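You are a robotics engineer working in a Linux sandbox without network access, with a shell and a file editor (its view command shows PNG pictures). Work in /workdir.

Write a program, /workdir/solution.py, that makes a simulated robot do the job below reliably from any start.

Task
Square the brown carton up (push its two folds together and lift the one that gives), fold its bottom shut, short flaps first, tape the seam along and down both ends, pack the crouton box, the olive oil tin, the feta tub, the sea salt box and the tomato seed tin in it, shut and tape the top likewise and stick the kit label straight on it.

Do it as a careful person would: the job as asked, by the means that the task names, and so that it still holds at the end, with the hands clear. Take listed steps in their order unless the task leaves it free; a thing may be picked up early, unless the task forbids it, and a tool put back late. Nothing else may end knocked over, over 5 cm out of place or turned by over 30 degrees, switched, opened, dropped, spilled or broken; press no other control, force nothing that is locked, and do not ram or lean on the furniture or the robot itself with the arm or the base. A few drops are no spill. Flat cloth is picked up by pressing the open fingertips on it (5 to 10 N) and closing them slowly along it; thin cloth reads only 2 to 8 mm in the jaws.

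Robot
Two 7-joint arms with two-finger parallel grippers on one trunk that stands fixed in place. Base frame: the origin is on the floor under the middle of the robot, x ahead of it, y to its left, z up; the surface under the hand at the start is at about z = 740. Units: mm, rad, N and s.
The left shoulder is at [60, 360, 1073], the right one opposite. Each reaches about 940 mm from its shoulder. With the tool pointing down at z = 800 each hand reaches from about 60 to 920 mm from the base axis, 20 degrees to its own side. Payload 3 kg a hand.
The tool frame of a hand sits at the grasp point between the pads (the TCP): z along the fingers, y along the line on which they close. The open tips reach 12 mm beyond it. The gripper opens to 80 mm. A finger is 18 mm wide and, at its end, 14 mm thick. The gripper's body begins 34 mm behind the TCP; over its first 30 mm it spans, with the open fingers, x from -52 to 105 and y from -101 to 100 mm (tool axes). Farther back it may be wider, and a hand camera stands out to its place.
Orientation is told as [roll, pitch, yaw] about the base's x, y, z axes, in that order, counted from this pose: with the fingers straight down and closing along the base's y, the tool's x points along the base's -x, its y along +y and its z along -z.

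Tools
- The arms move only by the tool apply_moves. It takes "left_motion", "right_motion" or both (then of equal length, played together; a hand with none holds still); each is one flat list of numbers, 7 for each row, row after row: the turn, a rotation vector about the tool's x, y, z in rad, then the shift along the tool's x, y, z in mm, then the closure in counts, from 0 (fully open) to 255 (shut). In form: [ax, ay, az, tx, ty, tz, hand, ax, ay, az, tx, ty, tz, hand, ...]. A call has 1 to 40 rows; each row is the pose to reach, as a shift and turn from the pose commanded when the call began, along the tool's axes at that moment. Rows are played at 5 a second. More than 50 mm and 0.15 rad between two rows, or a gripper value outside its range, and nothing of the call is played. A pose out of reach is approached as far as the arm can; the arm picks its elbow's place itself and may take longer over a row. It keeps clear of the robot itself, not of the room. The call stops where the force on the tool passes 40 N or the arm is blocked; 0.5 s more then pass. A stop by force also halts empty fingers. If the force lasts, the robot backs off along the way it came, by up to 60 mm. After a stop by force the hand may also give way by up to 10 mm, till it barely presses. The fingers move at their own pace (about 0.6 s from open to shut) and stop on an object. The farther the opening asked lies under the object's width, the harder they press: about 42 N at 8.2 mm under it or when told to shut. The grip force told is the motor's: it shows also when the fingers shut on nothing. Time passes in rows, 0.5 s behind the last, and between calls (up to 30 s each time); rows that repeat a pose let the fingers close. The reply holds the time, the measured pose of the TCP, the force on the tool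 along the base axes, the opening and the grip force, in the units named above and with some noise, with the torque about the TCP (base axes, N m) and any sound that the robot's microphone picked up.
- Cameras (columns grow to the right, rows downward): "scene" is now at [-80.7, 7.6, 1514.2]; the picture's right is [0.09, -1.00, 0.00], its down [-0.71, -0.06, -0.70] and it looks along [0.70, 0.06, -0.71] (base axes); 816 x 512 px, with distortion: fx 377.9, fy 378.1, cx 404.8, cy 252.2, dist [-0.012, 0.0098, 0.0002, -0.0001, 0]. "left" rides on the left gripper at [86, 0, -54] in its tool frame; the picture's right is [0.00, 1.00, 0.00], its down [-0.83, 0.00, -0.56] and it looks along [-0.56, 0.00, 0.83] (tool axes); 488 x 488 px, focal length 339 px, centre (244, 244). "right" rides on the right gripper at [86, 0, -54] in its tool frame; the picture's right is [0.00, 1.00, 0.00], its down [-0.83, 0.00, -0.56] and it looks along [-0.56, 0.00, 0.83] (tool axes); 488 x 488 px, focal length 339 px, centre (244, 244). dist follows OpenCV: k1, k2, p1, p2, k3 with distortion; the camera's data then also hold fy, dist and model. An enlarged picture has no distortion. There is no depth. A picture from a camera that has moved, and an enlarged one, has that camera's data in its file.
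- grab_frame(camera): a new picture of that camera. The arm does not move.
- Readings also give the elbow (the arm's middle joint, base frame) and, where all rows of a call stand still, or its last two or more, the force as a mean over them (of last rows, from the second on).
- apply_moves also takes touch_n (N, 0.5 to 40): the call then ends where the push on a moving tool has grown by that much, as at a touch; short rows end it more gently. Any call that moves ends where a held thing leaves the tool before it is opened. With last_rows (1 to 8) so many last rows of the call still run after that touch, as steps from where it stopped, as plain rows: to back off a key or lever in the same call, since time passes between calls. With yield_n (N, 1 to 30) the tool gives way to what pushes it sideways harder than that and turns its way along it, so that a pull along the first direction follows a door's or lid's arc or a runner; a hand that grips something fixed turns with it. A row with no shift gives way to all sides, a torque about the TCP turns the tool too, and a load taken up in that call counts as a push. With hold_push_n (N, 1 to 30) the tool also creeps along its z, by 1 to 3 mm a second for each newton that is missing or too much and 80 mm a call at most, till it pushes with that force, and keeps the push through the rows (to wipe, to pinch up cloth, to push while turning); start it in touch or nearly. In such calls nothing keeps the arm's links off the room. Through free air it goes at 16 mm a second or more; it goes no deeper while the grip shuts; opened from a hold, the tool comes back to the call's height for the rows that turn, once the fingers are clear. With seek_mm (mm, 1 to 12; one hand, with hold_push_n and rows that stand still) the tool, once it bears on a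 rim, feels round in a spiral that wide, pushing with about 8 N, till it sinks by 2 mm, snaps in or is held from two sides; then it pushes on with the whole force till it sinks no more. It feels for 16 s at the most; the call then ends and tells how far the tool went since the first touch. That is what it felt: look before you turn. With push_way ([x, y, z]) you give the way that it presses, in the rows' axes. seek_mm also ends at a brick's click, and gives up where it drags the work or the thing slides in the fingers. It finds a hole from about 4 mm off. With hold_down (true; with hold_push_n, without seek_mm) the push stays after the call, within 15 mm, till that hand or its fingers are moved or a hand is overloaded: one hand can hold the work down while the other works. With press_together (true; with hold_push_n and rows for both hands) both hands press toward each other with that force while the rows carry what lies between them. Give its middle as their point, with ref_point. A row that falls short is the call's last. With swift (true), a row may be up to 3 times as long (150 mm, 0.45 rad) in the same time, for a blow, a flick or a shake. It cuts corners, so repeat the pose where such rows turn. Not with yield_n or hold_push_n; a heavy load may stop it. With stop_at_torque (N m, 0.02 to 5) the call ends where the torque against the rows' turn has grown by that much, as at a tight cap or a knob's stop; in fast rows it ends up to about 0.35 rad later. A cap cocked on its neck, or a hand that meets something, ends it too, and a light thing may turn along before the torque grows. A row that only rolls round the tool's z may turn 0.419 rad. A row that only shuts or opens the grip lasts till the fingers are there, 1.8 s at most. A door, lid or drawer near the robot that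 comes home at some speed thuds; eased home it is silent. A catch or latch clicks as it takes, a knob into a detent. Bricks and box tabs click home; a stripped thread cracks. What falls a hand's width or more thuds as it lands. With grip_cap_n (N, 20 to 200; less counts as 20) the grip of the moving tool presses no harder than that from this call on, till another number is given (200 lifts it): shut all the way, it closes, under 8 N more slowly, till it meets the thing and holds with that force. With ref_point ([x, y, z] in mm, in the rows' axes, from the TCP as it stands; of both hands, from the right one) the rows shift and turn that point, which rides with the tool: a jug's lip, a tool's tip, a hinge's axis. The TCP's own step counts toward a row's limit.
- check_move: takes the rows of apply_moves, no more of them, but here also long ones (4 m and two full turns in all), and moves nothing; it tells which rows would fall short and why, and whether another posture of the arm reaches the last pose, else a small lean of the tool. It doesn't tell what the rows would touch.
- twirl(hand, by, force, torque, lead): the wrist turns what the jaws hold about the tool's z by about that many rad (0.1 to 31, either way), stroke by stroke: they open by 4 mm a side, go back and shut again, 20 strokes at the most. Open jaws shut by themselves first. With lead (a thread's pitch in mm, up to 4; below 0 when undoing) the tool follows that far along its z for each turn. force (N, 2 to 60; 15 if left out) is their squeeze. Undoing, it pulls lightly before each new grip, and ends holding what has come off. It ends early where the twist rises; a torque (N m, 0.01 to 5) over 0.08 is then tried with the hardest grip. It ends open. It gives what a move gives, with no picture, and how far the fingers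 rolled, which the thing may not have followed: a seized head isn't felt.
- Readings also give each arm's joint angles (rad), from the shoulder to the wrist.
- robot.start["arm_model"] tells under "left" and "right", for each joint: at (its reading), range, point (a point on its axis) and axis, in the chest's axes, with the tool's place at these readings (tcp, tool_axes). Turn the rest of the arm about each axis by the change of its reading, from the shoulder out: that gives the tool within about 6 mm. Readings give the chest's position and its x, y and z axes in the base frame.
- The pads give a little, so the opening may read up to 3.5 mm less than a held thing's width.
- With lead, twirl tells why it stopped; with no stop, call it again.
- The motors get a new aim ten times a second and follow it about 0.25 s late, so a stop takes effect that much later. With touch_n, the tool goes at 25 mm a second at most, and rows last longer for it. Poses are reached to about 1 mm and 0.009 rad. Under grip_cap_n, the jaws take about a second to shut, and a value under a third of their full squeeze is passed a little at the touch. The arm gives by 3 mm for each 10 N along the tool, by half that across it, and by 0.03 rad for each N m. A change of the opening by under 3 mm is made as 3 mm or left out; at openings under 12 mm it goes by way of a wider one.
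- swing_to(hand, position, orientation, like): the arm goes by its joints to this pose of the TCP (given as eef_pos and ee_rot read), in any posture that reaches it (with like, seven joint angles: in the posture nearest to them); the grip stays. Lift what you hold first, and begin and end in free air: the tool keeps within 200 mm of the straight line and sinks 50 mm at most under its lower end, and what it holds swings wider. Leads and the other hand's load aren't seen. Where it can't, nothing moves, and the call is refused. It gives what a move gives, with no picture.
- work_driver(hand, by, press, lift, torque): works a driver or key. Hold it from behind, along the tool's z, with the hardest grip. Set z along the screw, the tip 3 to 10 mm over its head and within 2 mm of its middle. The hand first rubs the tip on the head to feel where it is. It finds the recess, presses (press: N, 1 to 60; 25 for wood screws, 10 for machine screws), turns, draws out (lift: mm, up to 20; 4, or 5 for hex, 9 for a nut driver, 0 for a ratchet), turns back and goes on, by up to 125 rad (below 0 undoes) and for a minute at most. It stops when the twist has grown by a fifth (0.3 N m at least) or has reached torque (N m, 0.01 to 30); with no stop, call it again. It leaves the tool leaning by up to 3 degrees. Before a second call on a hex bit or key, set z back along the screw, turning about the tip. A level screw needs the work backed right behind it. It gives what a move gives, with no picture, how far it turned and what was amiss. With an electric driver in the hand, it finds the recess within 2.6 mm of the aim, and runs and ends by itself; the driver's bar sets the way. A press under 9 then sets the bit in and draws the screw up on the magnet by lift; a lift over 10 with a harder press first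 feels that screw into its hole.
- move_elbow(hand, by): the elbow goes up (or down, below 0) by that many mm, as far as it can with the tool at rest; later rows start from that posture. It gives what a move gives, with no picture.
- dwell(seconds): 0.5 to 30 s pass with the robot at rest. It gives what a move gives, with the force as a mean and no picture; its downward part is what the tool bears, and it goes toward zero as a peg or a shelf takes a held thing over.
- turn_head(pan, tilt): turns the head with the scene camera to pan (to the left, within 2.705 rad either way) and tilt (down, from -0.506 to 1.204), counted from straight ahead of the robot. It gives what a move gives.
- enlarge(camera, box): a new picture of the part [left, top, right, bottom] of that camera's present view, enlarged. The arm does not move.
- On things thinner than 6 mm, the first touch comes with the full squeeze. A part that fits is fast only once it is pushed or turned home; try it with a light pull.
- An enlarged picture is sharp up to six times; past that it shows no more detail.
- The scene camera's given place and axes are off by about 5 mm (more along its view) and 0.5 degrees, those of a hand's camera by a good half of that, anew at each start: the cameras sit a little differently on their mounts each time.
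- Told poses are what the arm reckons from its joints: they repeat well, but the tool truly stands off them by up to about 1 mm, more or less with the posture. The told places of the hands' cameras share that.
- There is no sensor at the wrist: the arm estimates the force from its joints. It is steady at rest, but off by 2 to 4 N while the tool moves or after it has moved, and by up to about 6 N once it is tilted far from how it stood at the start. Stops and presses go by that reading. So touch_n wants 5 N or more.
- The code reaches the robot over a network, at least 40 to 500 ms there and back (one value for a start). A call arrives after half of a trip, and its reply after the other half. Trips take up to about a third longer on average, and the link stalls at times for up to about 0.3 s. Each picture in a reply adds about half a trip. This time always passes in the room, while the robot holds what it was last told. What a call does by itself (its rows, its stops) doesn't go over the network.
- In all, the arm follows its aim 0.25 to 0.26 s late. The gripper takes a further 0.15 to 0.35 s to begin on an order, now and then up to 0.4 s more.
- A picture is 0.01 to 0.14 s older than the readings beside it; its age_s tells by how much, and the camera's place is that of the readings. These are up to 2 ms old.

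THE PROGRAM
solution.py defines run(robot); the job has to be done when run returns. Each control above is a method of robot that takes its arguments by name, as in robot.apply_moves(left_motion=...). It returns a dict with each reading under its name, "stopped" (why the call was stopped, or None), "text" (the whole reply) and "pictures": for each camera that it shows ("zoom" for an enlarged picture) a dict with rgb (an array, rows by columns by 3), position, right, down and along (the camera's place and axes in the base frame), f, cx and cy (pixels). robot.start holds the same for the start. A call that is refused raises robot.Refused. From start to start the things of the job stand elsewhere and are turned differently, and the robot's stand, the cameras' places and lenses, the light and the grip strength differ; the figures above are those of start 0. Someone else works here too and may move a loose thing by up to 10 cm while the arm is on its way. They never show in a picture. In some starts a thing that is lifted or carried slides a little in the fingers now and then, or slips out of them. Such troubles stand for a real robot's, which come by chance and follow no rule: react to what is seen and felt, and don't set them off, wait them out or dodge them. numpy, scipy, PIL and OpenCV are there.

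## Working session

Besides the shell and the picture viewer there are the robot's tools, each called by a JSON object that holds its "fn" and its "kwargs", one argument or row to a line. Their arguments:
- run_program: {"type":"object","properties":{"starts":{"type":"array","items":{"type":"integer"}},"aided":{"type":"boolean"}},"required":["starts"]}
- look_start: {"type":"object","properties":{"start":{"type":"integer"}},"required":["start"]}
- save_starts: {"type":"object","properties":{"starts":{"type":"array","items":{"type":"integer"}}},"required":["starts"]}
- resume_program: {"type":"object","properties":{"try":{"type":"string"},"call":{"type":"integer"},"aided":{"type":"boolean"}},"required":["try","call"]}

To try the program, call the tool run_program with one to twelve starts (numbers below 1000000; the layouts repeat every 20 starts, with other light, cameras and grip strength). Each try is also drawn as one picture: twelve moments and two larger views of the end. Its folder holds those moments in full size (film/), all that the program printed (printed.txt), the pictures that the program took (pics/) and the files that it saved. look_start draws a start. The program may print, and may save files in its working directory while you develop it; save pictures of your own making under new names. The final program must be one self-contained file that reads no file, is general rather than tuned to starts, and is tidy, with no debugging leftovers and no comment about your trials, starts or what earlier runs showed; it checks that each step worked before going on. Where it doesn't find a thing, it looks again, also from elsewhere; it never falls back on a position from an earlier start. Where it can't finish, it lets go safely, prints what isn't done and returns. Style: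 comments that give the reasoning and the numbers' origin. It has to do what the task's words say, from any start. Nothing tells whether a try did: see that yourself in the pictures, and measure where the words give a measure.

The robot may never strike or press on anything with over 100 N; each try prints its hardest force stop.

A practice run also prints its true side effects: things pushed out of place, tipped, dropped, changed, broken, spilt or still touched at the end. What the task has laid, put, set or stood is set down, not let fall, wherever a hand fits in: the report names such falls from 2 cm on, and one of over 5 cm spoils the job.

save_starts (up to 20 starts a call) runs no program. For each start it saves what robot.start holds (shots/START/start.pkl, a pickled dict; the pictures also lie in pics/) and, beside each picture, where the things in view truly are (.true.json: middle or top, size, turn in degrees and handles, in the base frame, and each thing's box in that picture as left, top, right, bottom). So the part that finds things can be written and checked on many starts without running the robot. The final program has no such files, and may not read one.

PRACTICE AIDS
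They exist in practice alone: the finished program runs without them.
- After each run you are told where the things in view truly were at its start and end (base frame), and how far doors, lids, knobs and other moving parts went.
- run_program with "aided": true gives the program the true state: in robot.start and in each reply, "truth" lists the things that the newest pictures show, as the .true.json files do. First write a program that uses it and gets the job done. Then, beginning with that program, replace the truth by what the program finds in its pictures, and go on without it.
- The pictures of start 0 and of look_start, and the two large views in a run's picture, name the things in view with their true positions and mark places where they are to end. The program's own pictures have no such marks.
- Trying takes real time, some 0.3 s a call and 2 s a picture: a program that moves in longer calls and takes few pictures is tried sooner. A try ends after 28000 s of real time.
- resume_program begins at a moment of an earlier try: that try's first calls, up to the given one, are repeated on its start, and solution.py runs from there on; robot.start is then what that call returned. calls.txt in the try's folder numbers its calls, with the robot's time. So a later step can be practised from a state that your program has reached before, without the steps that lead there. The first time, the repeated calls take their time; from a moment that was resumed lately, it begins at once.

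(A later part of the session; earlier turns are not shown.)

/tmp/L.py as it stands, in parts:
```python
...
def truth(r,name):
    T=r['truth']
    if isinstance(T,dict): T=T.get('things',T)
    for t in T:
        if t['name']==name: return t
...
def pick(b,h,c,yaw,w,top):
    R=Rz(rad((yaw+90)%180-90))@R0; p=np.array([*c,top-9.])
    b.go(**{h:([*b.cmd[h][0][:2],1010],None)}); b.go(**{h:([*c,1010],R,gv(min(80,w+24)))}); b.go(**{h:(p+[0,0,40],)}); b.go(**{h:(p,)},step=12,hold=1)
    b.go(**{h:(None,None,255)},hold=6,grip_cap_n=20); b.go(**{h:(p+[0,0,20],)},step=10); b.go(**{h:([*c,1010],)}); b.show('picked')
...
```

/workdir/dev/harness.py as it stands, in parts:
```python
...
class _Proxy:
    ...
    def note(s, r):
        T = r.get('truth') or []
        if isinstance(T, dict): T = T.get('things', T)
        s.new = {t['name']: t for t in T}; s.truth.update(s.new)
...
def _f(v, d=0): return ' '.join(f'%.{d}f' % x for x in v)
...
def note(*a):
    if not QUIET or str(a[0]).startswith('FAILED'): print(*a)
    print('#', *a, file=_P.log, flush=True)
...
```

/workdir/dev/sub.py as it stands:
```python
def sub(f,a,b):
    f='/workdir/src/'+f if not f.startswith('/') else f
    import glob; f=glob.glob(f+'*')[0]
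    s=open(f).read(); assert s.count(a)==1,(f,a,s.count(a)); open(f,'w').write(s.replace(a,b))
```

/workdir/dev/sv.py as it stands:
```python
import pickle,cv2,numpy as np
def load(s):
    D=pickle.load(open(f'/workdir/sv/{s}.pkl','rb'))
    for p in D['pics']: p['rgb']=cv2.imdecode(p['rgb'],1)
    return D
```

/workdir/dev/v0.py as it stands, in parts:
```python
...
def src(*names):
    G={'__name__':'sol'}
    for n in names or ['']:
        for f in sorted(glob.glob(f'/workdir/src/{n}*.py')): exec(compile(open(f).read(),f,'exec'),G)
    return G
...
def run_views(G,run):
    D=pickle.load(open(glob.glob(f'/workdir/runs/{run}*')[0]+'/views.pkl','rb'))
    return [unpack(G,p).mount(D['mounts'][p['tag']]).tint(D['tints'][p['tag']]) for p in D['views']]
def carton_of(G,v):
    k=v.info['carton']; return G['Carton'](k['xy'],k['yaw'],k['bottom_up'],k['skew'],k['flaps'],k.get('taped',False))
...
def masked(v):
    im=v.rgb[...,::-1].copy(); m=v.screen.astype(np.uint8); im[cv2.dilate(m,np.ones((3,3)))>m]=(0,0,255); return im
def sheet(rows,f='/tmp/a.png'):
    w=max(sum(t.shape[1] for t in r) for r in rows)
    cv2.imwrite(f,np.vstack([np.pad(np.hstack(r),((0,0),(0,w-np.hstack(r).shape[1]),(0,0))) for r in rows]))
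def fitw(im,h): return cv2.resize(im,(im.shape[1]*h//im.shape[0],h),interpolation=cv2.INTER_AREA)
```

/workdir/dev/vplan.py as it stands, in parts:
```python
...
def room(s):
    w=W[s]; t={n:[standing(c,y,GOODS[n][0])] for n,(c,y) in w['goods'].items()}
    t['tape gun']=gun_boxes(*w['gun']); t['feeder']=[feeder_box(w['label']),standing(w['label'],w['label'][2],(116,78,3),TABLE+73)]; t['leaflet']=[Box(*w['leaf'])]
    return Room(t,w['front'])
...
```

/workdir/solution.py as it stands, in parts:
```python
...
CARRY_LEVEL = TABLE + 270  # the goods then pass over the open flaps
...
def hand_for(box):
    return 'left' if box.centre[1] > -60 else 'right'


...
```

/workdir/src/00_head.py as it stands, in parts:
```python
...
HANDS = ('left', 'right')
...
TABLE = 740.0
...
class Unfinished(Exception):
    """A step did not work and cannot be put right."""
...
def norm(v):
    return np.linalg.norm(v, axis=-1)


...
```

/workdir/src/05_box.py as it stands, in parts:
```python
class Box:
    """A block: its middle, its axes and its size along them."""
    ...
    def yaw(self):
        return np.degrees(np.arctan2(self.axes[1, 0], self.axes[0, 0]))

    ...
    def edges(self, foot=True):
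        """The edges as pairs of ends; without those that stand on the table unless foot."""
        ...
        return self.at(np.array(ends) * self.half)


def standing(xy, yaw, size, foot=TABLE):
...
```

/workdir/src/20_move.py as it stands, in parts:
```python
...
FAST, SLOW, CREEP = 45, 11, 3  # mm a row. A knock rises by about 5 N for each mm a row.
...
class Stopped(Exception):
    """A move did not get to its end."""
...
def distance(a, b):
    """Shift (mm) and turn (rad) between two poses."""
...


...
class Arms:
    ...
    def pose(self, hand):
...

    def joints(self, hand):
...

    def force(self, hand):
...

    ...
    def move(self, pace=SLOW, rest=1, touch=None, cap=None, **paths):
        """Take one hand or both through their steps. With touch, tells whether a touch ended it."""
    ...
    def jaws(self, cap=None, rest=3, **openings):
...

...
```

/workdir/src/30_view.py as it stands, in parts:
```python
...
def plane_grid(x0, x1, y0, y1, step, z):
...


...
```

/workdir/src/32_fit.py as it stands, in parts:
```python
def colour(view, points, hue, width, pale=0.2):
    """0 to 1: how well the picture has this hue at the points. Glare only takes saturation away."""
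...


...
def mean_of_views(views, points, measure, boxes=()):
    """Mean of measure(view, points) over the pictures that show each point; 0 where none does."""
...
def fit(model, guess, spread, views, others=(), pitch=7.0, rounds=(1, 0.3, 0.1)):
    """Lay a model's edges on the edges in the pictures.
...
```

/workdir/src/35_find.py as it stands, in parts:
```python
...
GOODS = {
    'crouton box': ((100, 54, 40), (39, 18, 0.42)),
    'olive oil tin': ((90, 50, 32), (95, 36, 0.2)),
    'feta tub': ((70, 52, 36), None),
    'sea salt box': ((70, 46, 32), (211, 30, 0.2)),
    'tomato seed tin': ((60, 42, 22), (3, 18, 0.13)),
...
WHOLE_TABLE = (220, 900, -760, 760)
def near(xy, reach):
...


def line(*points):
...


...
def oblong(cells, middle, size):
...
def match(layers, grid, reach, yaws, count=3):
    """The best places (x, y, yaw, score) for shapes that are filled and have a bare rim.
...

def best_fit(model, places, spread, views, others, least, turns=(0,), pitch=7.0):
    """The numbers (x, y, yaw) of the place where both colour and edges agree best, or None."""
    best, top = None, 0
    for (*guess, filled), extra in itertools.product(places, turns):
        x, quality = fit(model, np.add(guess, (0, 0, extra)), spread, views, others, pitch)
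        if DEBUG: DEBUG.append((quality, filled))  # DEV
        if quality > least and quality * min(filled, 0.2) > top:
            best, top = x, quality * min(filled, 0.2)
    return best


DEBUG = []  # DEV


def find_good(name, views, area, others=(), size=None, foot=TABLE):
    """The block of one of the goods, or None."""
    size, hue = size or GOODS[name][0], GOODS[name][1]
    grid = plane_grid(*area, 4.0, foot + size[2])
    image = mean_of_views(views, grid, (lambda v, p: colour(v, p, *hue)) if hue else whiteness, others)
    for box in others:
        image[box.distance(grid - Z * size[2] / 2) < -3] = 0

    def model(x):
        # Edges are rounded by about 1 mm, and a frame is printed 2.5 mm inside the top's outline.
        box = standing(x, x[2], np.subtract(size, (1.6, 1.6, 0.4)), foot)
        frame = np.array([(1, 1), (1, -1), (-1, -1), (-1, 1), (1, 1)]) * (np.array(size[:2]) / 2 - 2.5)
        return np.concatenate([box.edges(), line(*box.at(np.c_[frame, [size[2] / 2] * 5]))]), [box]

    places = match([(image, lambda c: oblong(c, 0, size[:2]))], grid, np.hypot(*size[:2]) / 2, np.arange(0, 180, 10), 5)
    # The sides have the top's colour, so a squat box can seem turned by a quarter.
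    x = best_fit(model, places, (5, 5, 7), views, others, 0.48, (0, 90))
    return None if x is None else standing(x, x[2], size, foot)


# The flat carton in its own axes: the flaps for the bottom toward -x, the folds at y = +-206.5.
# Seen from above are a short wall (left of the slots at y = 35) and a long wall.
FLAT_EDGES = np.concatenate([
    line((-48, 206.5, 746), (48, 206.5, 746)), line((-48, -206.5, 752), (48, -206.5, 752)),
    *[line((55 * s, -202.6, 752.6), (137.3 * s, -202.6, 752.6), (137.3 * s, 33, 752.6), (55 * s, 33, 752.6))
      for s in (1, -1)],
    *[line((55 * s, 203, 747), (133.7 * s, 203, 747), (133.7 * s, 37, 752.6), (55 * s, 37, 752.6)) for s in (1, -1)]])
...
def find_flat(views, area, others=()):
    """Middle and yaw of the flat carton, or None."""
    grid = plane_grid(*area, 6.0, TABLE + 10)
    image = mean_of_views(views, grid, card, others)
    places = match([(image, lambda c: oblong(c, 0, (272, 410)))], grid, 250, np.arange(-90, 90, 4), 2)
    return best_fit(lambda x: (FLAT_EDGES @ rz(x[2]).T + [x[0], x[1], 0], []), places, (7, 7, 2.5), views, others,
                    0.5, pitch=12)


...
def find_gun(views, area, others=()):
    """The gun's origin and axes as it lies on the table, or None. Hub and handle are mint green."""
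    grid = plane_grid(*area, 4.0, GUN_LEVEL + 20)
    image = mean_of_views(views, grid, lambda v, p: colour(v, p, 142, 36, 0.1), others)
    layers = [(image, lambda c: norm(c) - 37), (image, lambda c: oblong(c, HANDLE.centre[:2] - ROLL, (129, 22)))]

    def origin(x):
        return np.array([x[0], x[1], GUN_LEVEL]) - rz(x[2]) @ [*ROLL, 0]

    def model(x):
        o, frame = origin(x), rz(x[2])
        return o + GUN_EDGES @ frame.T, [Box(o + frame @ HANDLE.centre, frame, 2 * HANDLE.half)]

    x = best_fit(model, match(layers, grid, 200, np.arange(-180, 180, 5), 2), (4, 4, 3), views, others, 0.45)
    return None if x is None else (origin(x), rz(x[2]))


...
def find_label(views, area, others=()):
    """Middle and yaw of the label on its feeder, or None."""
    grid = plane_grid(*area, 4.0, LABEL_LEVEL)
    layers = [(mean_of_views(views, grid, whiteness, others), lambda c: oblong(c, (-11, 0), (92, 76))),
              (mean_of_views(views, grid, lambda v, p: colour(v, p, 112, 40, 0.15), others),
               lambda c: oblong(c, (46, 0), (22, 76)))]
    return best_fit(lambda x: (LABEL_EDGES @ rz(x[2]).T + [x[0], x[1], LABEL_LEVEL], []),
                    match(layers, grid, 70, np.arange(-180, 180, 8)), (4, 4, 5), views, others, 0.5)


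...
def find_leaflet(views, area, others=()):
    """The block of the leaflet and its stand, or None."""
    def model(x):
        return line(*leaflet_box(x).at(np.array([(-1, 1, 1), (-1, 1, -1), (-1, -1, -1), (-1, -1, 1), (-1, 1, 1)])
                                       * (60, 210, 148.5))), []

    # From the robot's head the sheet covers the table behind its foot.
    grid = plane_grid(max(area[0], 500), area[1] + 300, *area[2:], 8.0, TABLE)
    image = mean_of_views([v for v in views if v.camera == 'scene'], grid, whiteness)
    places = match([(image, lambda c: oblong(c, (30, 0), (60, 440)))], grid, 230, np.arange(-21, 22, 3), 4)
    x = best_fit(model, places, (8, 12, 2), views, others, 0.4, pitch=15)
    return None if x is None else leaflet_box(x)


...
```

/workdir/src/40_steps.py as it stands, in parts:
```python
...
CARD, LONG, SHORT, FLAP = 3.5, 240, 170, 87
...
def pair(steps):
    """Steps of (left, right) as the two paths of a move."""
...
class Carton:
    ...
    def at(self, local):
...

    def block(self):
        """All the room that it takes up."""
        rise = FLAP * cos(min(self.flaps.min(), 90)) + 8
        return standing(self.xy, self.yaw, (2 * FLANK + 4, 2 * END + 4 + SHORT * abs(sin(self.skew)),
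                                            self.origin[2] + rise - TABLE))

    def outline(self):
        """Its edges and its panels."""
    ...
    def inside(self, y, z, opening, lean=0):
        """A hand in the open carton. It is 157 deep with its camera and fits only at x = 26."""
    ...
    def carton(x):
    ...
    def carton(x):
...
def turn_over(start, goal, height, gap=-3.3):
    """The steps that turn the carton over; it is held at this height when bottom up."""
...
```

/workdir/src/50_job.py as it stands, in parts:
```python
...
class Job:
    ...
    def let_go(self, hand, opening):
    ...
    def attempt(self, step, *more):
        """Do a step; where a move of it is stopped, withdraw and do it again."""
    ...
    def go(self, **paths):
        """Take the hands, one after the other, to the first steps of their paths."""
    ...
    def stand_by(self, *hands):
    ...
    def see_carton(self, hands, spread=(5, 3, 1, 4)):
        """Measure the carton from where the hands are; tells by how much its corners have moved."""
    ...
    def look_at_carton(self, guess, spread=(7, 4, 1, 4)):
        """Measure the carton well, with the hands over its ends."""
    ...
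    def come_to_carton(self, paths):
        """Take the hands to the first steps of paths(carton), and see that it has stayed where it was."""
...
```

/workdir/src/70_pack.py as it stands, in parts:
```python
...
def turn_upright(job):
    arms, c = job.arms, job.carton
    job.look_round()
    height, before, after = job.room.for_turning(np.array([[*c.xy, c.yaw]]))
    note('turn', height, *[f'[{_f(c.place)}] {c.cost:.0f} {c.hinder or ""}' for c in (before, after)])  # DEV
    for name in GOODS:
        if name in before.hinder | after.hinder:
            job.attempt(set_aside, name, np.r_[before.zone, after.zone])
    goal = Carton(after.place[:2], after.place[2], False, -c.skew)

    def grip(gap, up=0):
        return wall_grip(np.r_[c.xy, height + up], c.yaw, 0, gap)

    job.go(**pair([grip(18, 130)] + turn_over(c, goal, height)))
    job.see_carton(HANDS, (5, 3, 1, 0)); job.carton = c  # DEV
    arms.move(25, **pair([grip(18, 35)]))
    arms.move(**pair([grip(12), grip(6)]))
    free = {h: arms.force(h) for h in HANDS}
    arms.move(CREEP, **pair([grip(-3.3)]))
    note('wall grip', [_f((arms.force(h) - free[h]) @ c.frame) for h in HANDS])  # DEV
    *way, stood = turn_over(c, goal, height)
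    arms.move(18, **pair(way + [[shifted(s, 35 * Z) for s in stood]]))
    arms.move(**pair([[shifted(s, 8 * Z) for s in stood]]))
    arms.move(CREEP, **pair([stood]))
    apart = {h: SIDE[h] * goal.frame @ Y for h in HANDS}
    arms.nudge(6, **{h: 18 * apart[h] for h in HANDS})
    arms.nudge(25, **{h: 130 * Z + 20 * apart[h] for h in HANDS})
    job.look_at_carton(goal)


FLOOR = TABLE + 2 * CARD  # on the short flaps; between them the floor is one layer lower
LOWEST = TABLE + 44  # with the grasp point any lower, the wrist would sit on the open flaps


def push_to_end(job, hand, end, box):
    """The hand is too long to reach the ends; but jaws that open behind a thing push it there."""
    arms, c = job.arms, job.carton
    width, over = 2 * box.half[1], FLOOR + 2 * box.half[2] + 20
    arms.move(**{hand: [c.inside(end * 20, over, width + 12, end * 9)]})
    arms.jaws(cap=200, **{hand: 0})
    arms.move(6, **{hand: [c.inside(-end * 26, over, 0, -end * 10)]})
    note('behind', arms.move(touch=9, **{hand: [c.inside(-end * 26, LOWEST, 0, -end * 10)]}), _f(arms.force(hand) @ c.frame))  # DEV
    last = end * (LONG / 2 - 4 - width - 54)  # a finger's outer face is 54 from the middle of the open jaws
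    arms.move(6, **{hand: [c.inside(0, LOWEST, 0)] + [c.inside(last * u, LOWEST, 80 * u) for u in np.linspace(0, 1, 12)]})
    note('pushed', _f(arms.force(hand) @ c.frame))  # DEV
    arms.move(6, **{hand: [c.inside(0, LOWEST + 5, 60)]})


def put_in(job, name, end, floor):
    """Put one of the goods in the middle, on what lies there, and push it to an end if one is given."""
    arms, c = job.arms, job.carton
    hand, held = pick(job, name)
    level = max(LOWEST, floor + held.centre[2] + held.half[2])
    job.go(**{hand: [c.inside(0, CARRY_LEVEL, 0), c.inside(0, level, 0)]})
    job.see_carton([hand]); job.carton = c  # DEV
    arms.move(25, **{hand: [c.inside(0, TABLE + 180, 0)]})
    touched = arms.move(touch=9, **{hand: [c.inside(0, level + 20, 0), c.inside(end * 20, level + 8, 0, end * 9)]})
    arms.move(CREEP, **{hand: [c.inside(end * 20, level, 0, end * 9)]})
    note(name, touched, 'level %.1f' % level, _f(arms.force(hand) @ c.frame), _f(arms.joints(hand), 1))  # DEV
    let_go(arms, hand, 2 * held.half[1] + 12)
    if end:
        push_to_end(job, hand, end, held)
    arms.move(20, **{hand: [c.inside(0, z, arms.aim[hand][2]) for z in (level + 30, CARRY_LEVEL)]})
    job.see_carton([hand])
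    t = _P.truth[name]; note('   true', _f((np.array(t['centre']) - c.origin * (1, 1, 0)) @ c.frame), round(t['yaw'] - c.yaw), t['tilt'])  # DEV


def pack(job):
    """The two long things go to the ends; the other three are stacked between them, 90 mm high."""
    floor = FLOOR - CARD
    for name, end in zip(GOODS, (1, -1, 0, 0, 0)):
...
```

```bash
cd /workdir && cat > /tmp/e.py <<'E'
from sub import sub
s=open('/workdir/src/35_find.py').read()
i=s.index('def best_fit('); j=s.index('# The flat carton in its own axes')
s=s[:i]+'''def best_fit(model, places, spread, views, others, least, turns=(0,), pitch=7.0):
    """The numbers (x, y, yaw) of the place where both colour and edges agree best, or None; and how well."""
    best, top = None, 0
    for (*guess, filled), extra in itertools.product(places, turns):
        x, quality = fit(model, np.add(guess, (0, 0, extra)), spread, views, others, pitch)
        if DEBUG: DEBUG.append((quality, filled))  # DEV
        if quality > least and quality * min(filled / 0.2, 1) > top:
            best, top = x, quality * min(filled / 0.2, 1)
    return best, top


DEBUG = []  # DEV


def good_model(size, foot):
    def model(x):
        # Edges are rounded by about 1 mm, and a frame is printed 2.5 mm inside the top's outline.
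        box = standing(x, x[2], np.subtract(size, (1.6, 1.6, 0.4)), foot)
        frame = np.array([(1, 1), (1, -1), (-1, -1), (-1, 1), (1, 1)]) * (np.array(size[:2]) / 2 - 2.5)
        return np.concatenate([box.edges(), line(*box.at(np.c_[frame, [size[2] / 2] * 5]))]), [box]

    return model


def find_good(name, views, area, others=(), feet=(TABLE,)):
    """The block of one of the goods, or None. It stands at one of these levels, on whichever face."""
    (length, width, height), hue = GOODS[name]
    if name == 'crouton box' and TABLE not in feet:
        hue = 29, 18, 0.65  # in the carton's brown light only its saturation tells it from the card
    best, top = None, 0
    for size, foot in itertools.product(((length, width, height), (length, height, width), (width, height, length)), feet):
        grid = plane_grid(*area, 4.0, foot + size[2])
        image = mean_of_views(views, grid, (lambda v, p: colour(v, p, *hue)) if hue else whiteness, others)
        for box in others:
            image[box.distance(grid - Z * size[2] / 2) < -3] = 0
        places = match([(image, lambda c: oblong(c, 0, size[:2]))], grid, np.hypot(*size[:2]) / 2, np.arange(0, 180, 10), 5)
        # The sides have the top's colour, so a squat box can seem turned by a quarter.
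        x, quality = best_fit(good_model(size, foot), places, (5, 5, 7), views, others, 0.48, (0, 90))
        quality += 0.05 * (size[2] == height)  # it seldom lies otherwise than flat
        if x is not None and quality > top:
            best, top = standing(x, x[2], size, foot), quality
        if top > 0.7:
            break
    return best


'''+s[j:]
s=s.replace("0.5, pitch=12)","0.5, pitch=12)[0]").replace("views, others, 0.45)\n","views, others, 0.45)[0]\n").replace("views, others, 0.5)\n","views, others, 0.5)[0]\n").replace("0.4, pitch=15)","0.4, pitch=15)[0]")
open('/workdir/src/35_find.py','w').write(s)

s=open('/workdir/src/70_pack.py').read()
i=s.index('FLOOR = ')
s=s[:i]+'''FLOOR = TABLE + 2 * CARD  # on the short flaps; between them the floor is one layer lower
RIM = TABLE + 98  # the underside of the short flaps when they are shut
LOWEST = TABLE + 44  # with the grasp point any lower, the wrist would sit on the open flaps


def see_packed(job, name, hand, expected=None):
    """Look down into the carton for one of the goods, and note where it lies in it."""
    job.packed.pop(name, None)
    job.go(**{hand: [job.carton.inside(0, CARRY_LEVEL, job.arms.aim[hand][2])]})
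    job.see_carton([hand])
    c, views, box = job.carton, job.views[:1], None
    others = c.outline()[1] + [c.box(b) for b in job.packed.values()]
    if expected:
        expected = c.box(expected)
        size, foot = 2 * expected.half, expected.centre[2] - expected.half[2]
        x, quality = fit(good_model(size, foot), (*expected.centre[:2], expected.yaw()), (5, 5, 6), views, others)
        box = standing(x, x[2], size, foot) if quality > 0.58 else None
        note('expected', name, 'q%.2f' % quality)  # DEV
    box = box or find_good(name, views, near(c.xy, 150), others, [FLOOR - 2] + [top_of(b) for b in job.packed.values()])
    if box:
        local = (box.centre - np.r_[c.xy, 0]) @ c.frame
        if (np.abs(local[:2]) < (SHORT / 2, LONG / 2)).all():
            job.packed[name] = Box(local, c.frame.T @ box.axes, 2 * box.half)
    t = _P.truth[name]; note('packed', name, name in job.packed and _f([*job.packed[name].centre, job.packed[name].yaw(), 2 * job.packed[name].half[2]]), 'true', _f((np.array(t['centre']) - c.origin * (1, 1, 0)) @ c.frame), round(t['yaw'] - c.yaw), t['tilt'])  # DEV
    return name in job.packed


def top_of(box):
    return box.centre[2] + box.half[2]


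def push_to_end(job, hand, end, box):
    """The hand is too long to reach the ends; but jaws that open behind a thing push it there."""
    arms, c = job.arms, job.carton
    width, over = 2 * box.half[1], top_of(box) + 20
    arms.move(20, **{hand: [c.inside(0, over + 20, arms.aim[hand][2])]})
    arms.jaws(cap=200, **{hand: 0})
    arms.move(**{hand: [c.inside(-end * 26, over, 0, -end * 10)]})
    if not arms.move(touch=9, **{hand: [c.inside(-end * 26, LOWEST, 0, -end * 10)]}):
        last = end * (LONG / 2 - 4 - width - 54)  # a finger's outer face is 54 from the middle of the open jaws
        arms.move(6, **{hand: [c.inside(0, LOWEST, 0)] + [c.inside(last * u, LOWEST, 80 * u) for u in np.linspace(0, 1, 12)]})
        arms.move(6, **{hand: [c.inside(0, LOWEST + 5, 60)]})
    return standing((26, end * (LONG / 2 - 4 - width / 2)), 0, 2 * box.half, FLOOR)


def lower_in(job, hand, end):
    """Set the thing down in the middle, on what lies there, or a little toward an end. Returns its block."""
    arms, held = job.arms, job.grip[hand]
    floor = max([FLOOR - CARD * (end == 0)] + [top_of(b) for b in job.packed.values()
                                              if b.distance(np.array([26, end * 20, b.centre[2]])) < 12])
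    level = max(LOWEST, floor + held.centre[2] + held.half[2])
    c = job.come_to_carton(lambda c: {hand: [c.inside(0, CARRY_LEVEL, 0), c.inside(0, level, 0)]})
    arms.move(25, **{hand: [c.inside(0, TABLE + 180, 0)]})
    # Its fingers may have let the thing slide down, so the hand feels for the floor.
    if not arms.move(touch=9, **{hand: [c.inside(0, level + 24, 0), c.inside(end * 20, level + 10, 0, end * 9)]}):
        arms.move(CREEP, touch=7, **{hand: [c.inside(end * 20, level, 0, end * 9)]})
    note('lowered', 'level %.1f' % level, _f(arms.pose(hand)[0], 1), _f(arms.force(hand) @ c.frame), _f(arms.joints(hand), 1))  # DEV
    if arms.pose(hand)[0][2] > level + 19:
        raise Stopped('something is in the way in the carton')
    job.let_go(hand, 2 * held.half[1] + 12)
    return standing((26, end * 28), 0, 2 * held.half, floor)


def put_in(job, name, end):
    """Pack one of the goods, unless it is there already, and see that it lies where it should."""
    arms, hand = job.arms, hand_for(job.seen[name])
    job.stand_by(*[h for h in HANDS if h != hand and abs(arms.aim[h][0][1]) < 400])
    lost = name not in job.room.things and name not in job.held.values()
    if not (lost and see_packed(job, name, hand)):
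        hand = pick(job, name)
        box = lower_in(job, hand, end)
        if end:
            box = push_to_end(job, hand, end, box)
        arms.move(20, **{hand: [job.carton.inside(0, z, arms.aim[hand][2]) for z in (top_of(box) + 30, CARRY_LEVEL)]})
        if not see_packed(job, name, hand, box):
            raise Stopped(f'the {name} is not in the carton')
    if top_of(job.packed[name]) > RIM:
        raise Unfinished(f'the {name} stands too high in the carton')


def pack(job):
    """The two long things go to the ends; the other three are stacked between them, 90 mm high."""
    for name, end in zip(GOODS, (1, -1, 0, 0, 0)):
        if name not in job.packed:
            job.attempt(put_in, name, end)
'''
open('/workdir/src/70_pack.py','w').write(s)
sub('40_', '''    def block(self):
''', '''    def box(self, local):
        """A block that is told in its axes, but by its height over the floor."""
        return Box(self.frame @ local.centre + np.r_[self.xy, 0], self.frame @ local.axes, 2 * local.half)

    def block(self):
''')
sub('70_', '''    job.go(**pair([grip(18, 130)] + turn_over(c, goal, height)))
    job.see_carton(HANDS, (5, 3, 1, 0)); job.carton = c  # DEV
''', '''    job.go(**pair([grip(18, 130)] + turn_over(c, goal, height)))
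    if job.see_carton(HANDS) > 7:
        job.look_at_carton(job.carton)
        raise Stopped('the carton has been moved')
    job.carton = c
''')
E
./py /tmp/e.py; cat > /tmp/t.py <<'E'
from v0 import *
G=src(); globals().update({k:v for k,v in G.items() if k not in ('sample',)})
V=[v for v in run_views(G,'075_start5') if v.info['stage']=='pack']
W=[v for v in V if v.camera!='scene' and abs(v.info['poses'][v.camera][0][2]-1010)<5][1::2]
packed=[]
for name,v in zip(GOODS,W):
    c=carton_of(G,v); t=v.info['truth'][name]; size=GOODS[name][0]; foot=t['centre'][2]-size[2]/2
    out=name[:7]
    for n2 in (name,)+tuple(GOODS)[list(GOODS).index(name)+1:]:
        t0=time.time(); b=find_good(n2,[v],near(c.xy,150),c.outline()[1]+packed,[745]+[top_of(b) for b in packed])
        out+=f" | {n2[:3]} {'-' if b is None else ((b.centre-t['centre']).round(),2*b.half[2])} %.1fs"%(time.time()-t0)
    packed.append(standing(t['centre'],t['yaw'],size,foot))
    print(out)
# table finds
for s in range(2,8):
    V=[v for v in run_views(G,f'075_start{s}') if v.info['stage']=='survey']; T=V[-1].info['truth']; out=''; t0=time.time()
    for n in GOODS:
        b=find_good(n,V,WHOLE_TABLE); out+=' | -' if b is None else f" | {norm(b.centre-T[n]['centre']):.1f} h{2*b.half[2]:.0f}"
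    print(s,out,'%.1fs'%(time.time()-t0))
E
./py /tmp/t.py
```

```text
crouton | cro (array([-0., -1., -2.]), np.float64(40.0)) 0.2s | oli - 0.1s | fet - 0.1s | sea - 0.1s | tom (array([-28.,  30.,  -1.]), np.float64(42.0)) 0.2s
olive o | oli (array([-0.,  0., -2.]), np.float64(32.0)) 0.1s | fet (array([ 71., -50.,  59.]), np.float64(70.0)) 0.2s | sea - 0.1s | tom (array([-15., 215.,   3.]), np.float64(42.0)) 0.3s
feta tu | fet (array([ 0., -1.,  1.]), np.float64(36.0)) 0.1s | sea - 0.2s | tom (array([-40., 121.,   4.]), np.float64(42.0)) 0.3s
sea sal | sea (array([-1.,  1.,  7.]), np.float64(32.0)) 0.1s | tom (array([-40., 118., -30.]), np.float64(42.0)) 0.8s
tomato  | tom (array([-0., -1.,  0.]), np.float64(22.0)) 0.2s
2  | 1.5 h40 | 2.3 h32 | 0.7 h36 | 2.4 h32 | 1.2 h22 3.1s
3  | 0.9 h40 | 1.5 h32 | 1.3 h36 | 1.4 h32 | 1.9 h22 4.6s
4  | 0.7 h40 | 1.1 h32 | 1.8 h36 | 0.9 h32 | 0.6 h22 3.6s
5  | 0.7 h40 | 0.5 h32 | 2.0 h36 | 1.5 h32 | 1.0 h22 3.9s
6  | 0.7 h40 | 1.4 h32 | 1.8 h36 | 0.6 h32 | 0.3 h22 4.6s
7  | 0.1 h40 | 1.8 h32 | 0.8 h36 | 0.6 h32 | 0.2 h22 3.0s
```

```bash
cd /workdir && cat > /tmp/t.py <<'E'
from v0 import *
G=src(); globals().update({k:v for k,v in G.items() if k not in ('sample',)})
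V=[v for v in run_views(G,'075_start5') if v.info['stage']=='pack']
W=[v for v in V if v.camera!='scene' and abs(v.info['poses'][v.camera][0][2]-1010)<5][1::2]
packed=[]
for name,v in zip(GOODS,W):
    c=carton_of(G,v); t=v.info['truth'][name]; size=GOODS[name][0]; foot=t['centre'][2]-size[2]/2
    walls=[c.box(standing((x*(SHORT/2+60),y*(LONG/2+60)),0,(120+300*abs(y),120+300*abs(x),185))) for x,y in ((1,0),(-1,0),(0,1),(0,-1))]
    out=name[:7]
    for n2 in (name,)+tuple(GOODS)[list(GOODS).index(name)+1:]:
        G['DEBUG'][:]=[(0,0)]; b=find_good(n2,[v],near(c.xy,150),walls+packed,[745]+[top_of(b) for b in packed])
        out+=f" | {n2[:3]} {'-' if b is None else (b.centre-t['centre']).round()} q%.2f f%.2f"%max(G['DEBUG'])
    packed.append(standing(t['centre'],t['yaw'],size,foot))
    print(out)
E
./py /tmp/t.py
```

```text
crouton | cro [-0. -1. -2.] q0.71 f0.59 | oli - q0.00 f0.00 | fet - q0.00 f0.00 | sea - q0.00 f0.00 | tom - q0.43 f0.19
olive o | oli [-0.  0. -2.] q0.76 f0.49 | fet - q0.00 f0.00 | sea - q0.00 f0.00 | tom [-15. 215.   3.] q0.64 f0.11
feta tu | fet [ 0. -1.  1.] q0.67 f0.66 | sea - q0.00 f0.00 | tom [-42. 120.   4.] q0.72 f0.09
sea sal | sea [-1.  1.  7.] q0.66 f0.72 | tom [-40. 118. -30.] q0.67 f0.12
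tomato  | tom [-0. -1.  0.] q0.78 f0.84
```

```bash
cd /workdir && cat > /tmp/e.py <<'E'
from sub import sub
sub('35_', '''        # The sides have the top's colour, so a squat''', '''        places = [p for p in places if TABLE in feet or p[3] > 0.3]  # the carton's shades pass for red
        # The sides have the top's colour, so a squat''')
sub('70_', '''    others = c.outline()[1] + [c.box(b) for b in job.packed.values()]
''', '''    walls = [standing(np.multiply(out, (SHORT / 2 + 60, LONG / 2 + 60)), 0, (*(420 - 300 * np.abs(out)), 185))
             for out in ((1, 0), (-1, 0), (0, 1), (0, -1))]  # thick, to shut out all that lies round the carton
    others = [c.box(b) for b in walls + list(job.packed.values())]
''')
sub('70_', '''        local = (box.centre - np.r_[c.xy, 0]) @ c.frame
        if (np.abs(local[:2]) < (SHORT / 2, LONG / 2)).all():
            job.packed[name] = Box(local, c.frame.T @ box.axes, 2 * box.half)
''', '''        job.packed[name] = Box((box.centre - np.r_[c.xy, 0]) @ c.frame, c.frame.T @ box.axes, 2 * box.half)
''')
E
./py /tmp/e.py; ls runs/069_start0 runs/069_start0/film; cat > /tmp/t.py <<'E'
from v0 import *
G=src()
V=[v for v in run_views(G,'069_start0')]
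print([(v.camera,v.info['call']) for v in V])
import glob
F=[cv2.imread(f) for f in sorted(glob.glob('/workdir/runs/069_start0/f0*.png'))]
sheet([[fitw(masked(v),300) for v in V[-3:]],[fitw(f,220) for f in F[:3]] or [fitw(masked(V[0]),220)]])
E
./py /tmp/t.py
```

```text
runs/069_start0:
calls.txt
ck_stick_label.pkl
f0612_a.png
f0615_b.png
f0618_c.png
f0625_d.png
film
film.png
log.txt
pics
printed.txt
solution.py
views.pkl

runs/069_start0/film:
00_278s.png
01_310s.png
02_365s.png
03_409s.png
04_479s.png
05_531s.png
06_626s.png
07_696s.png
08_814s.png
09_905s.png
10_1056s.png
11_1119s.png
[('left', 601), ('right', 602), ('left', 609), ('left', 613), ('left', 616), ('left', 619), ('left', 626), ('left', 681), ('right', 682), ('scene', 683)]
```

```bash
cd /workdir && wc -l src/*.py
```

```text
    87 src/00_head.py
    41 src/05_box.py
   191 src/10_arm.py
   190 src/20_move.py
   159 src/30_view.py
    89 src/32_fit.py
   241 src/35_find.py
    43 src/38_eyes.py
   302 src/40_steps.py
   190 src/45_plan.py
   192 src/50_job.py
   105 src/55_goods.py
   104 src/60_erect.py
    70 src/65_shut.py
   151 src/67_tape.py
   123 src/70_pack.py
    59 src/75_label.py
     6 src/90_run.py
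  2343 total
```

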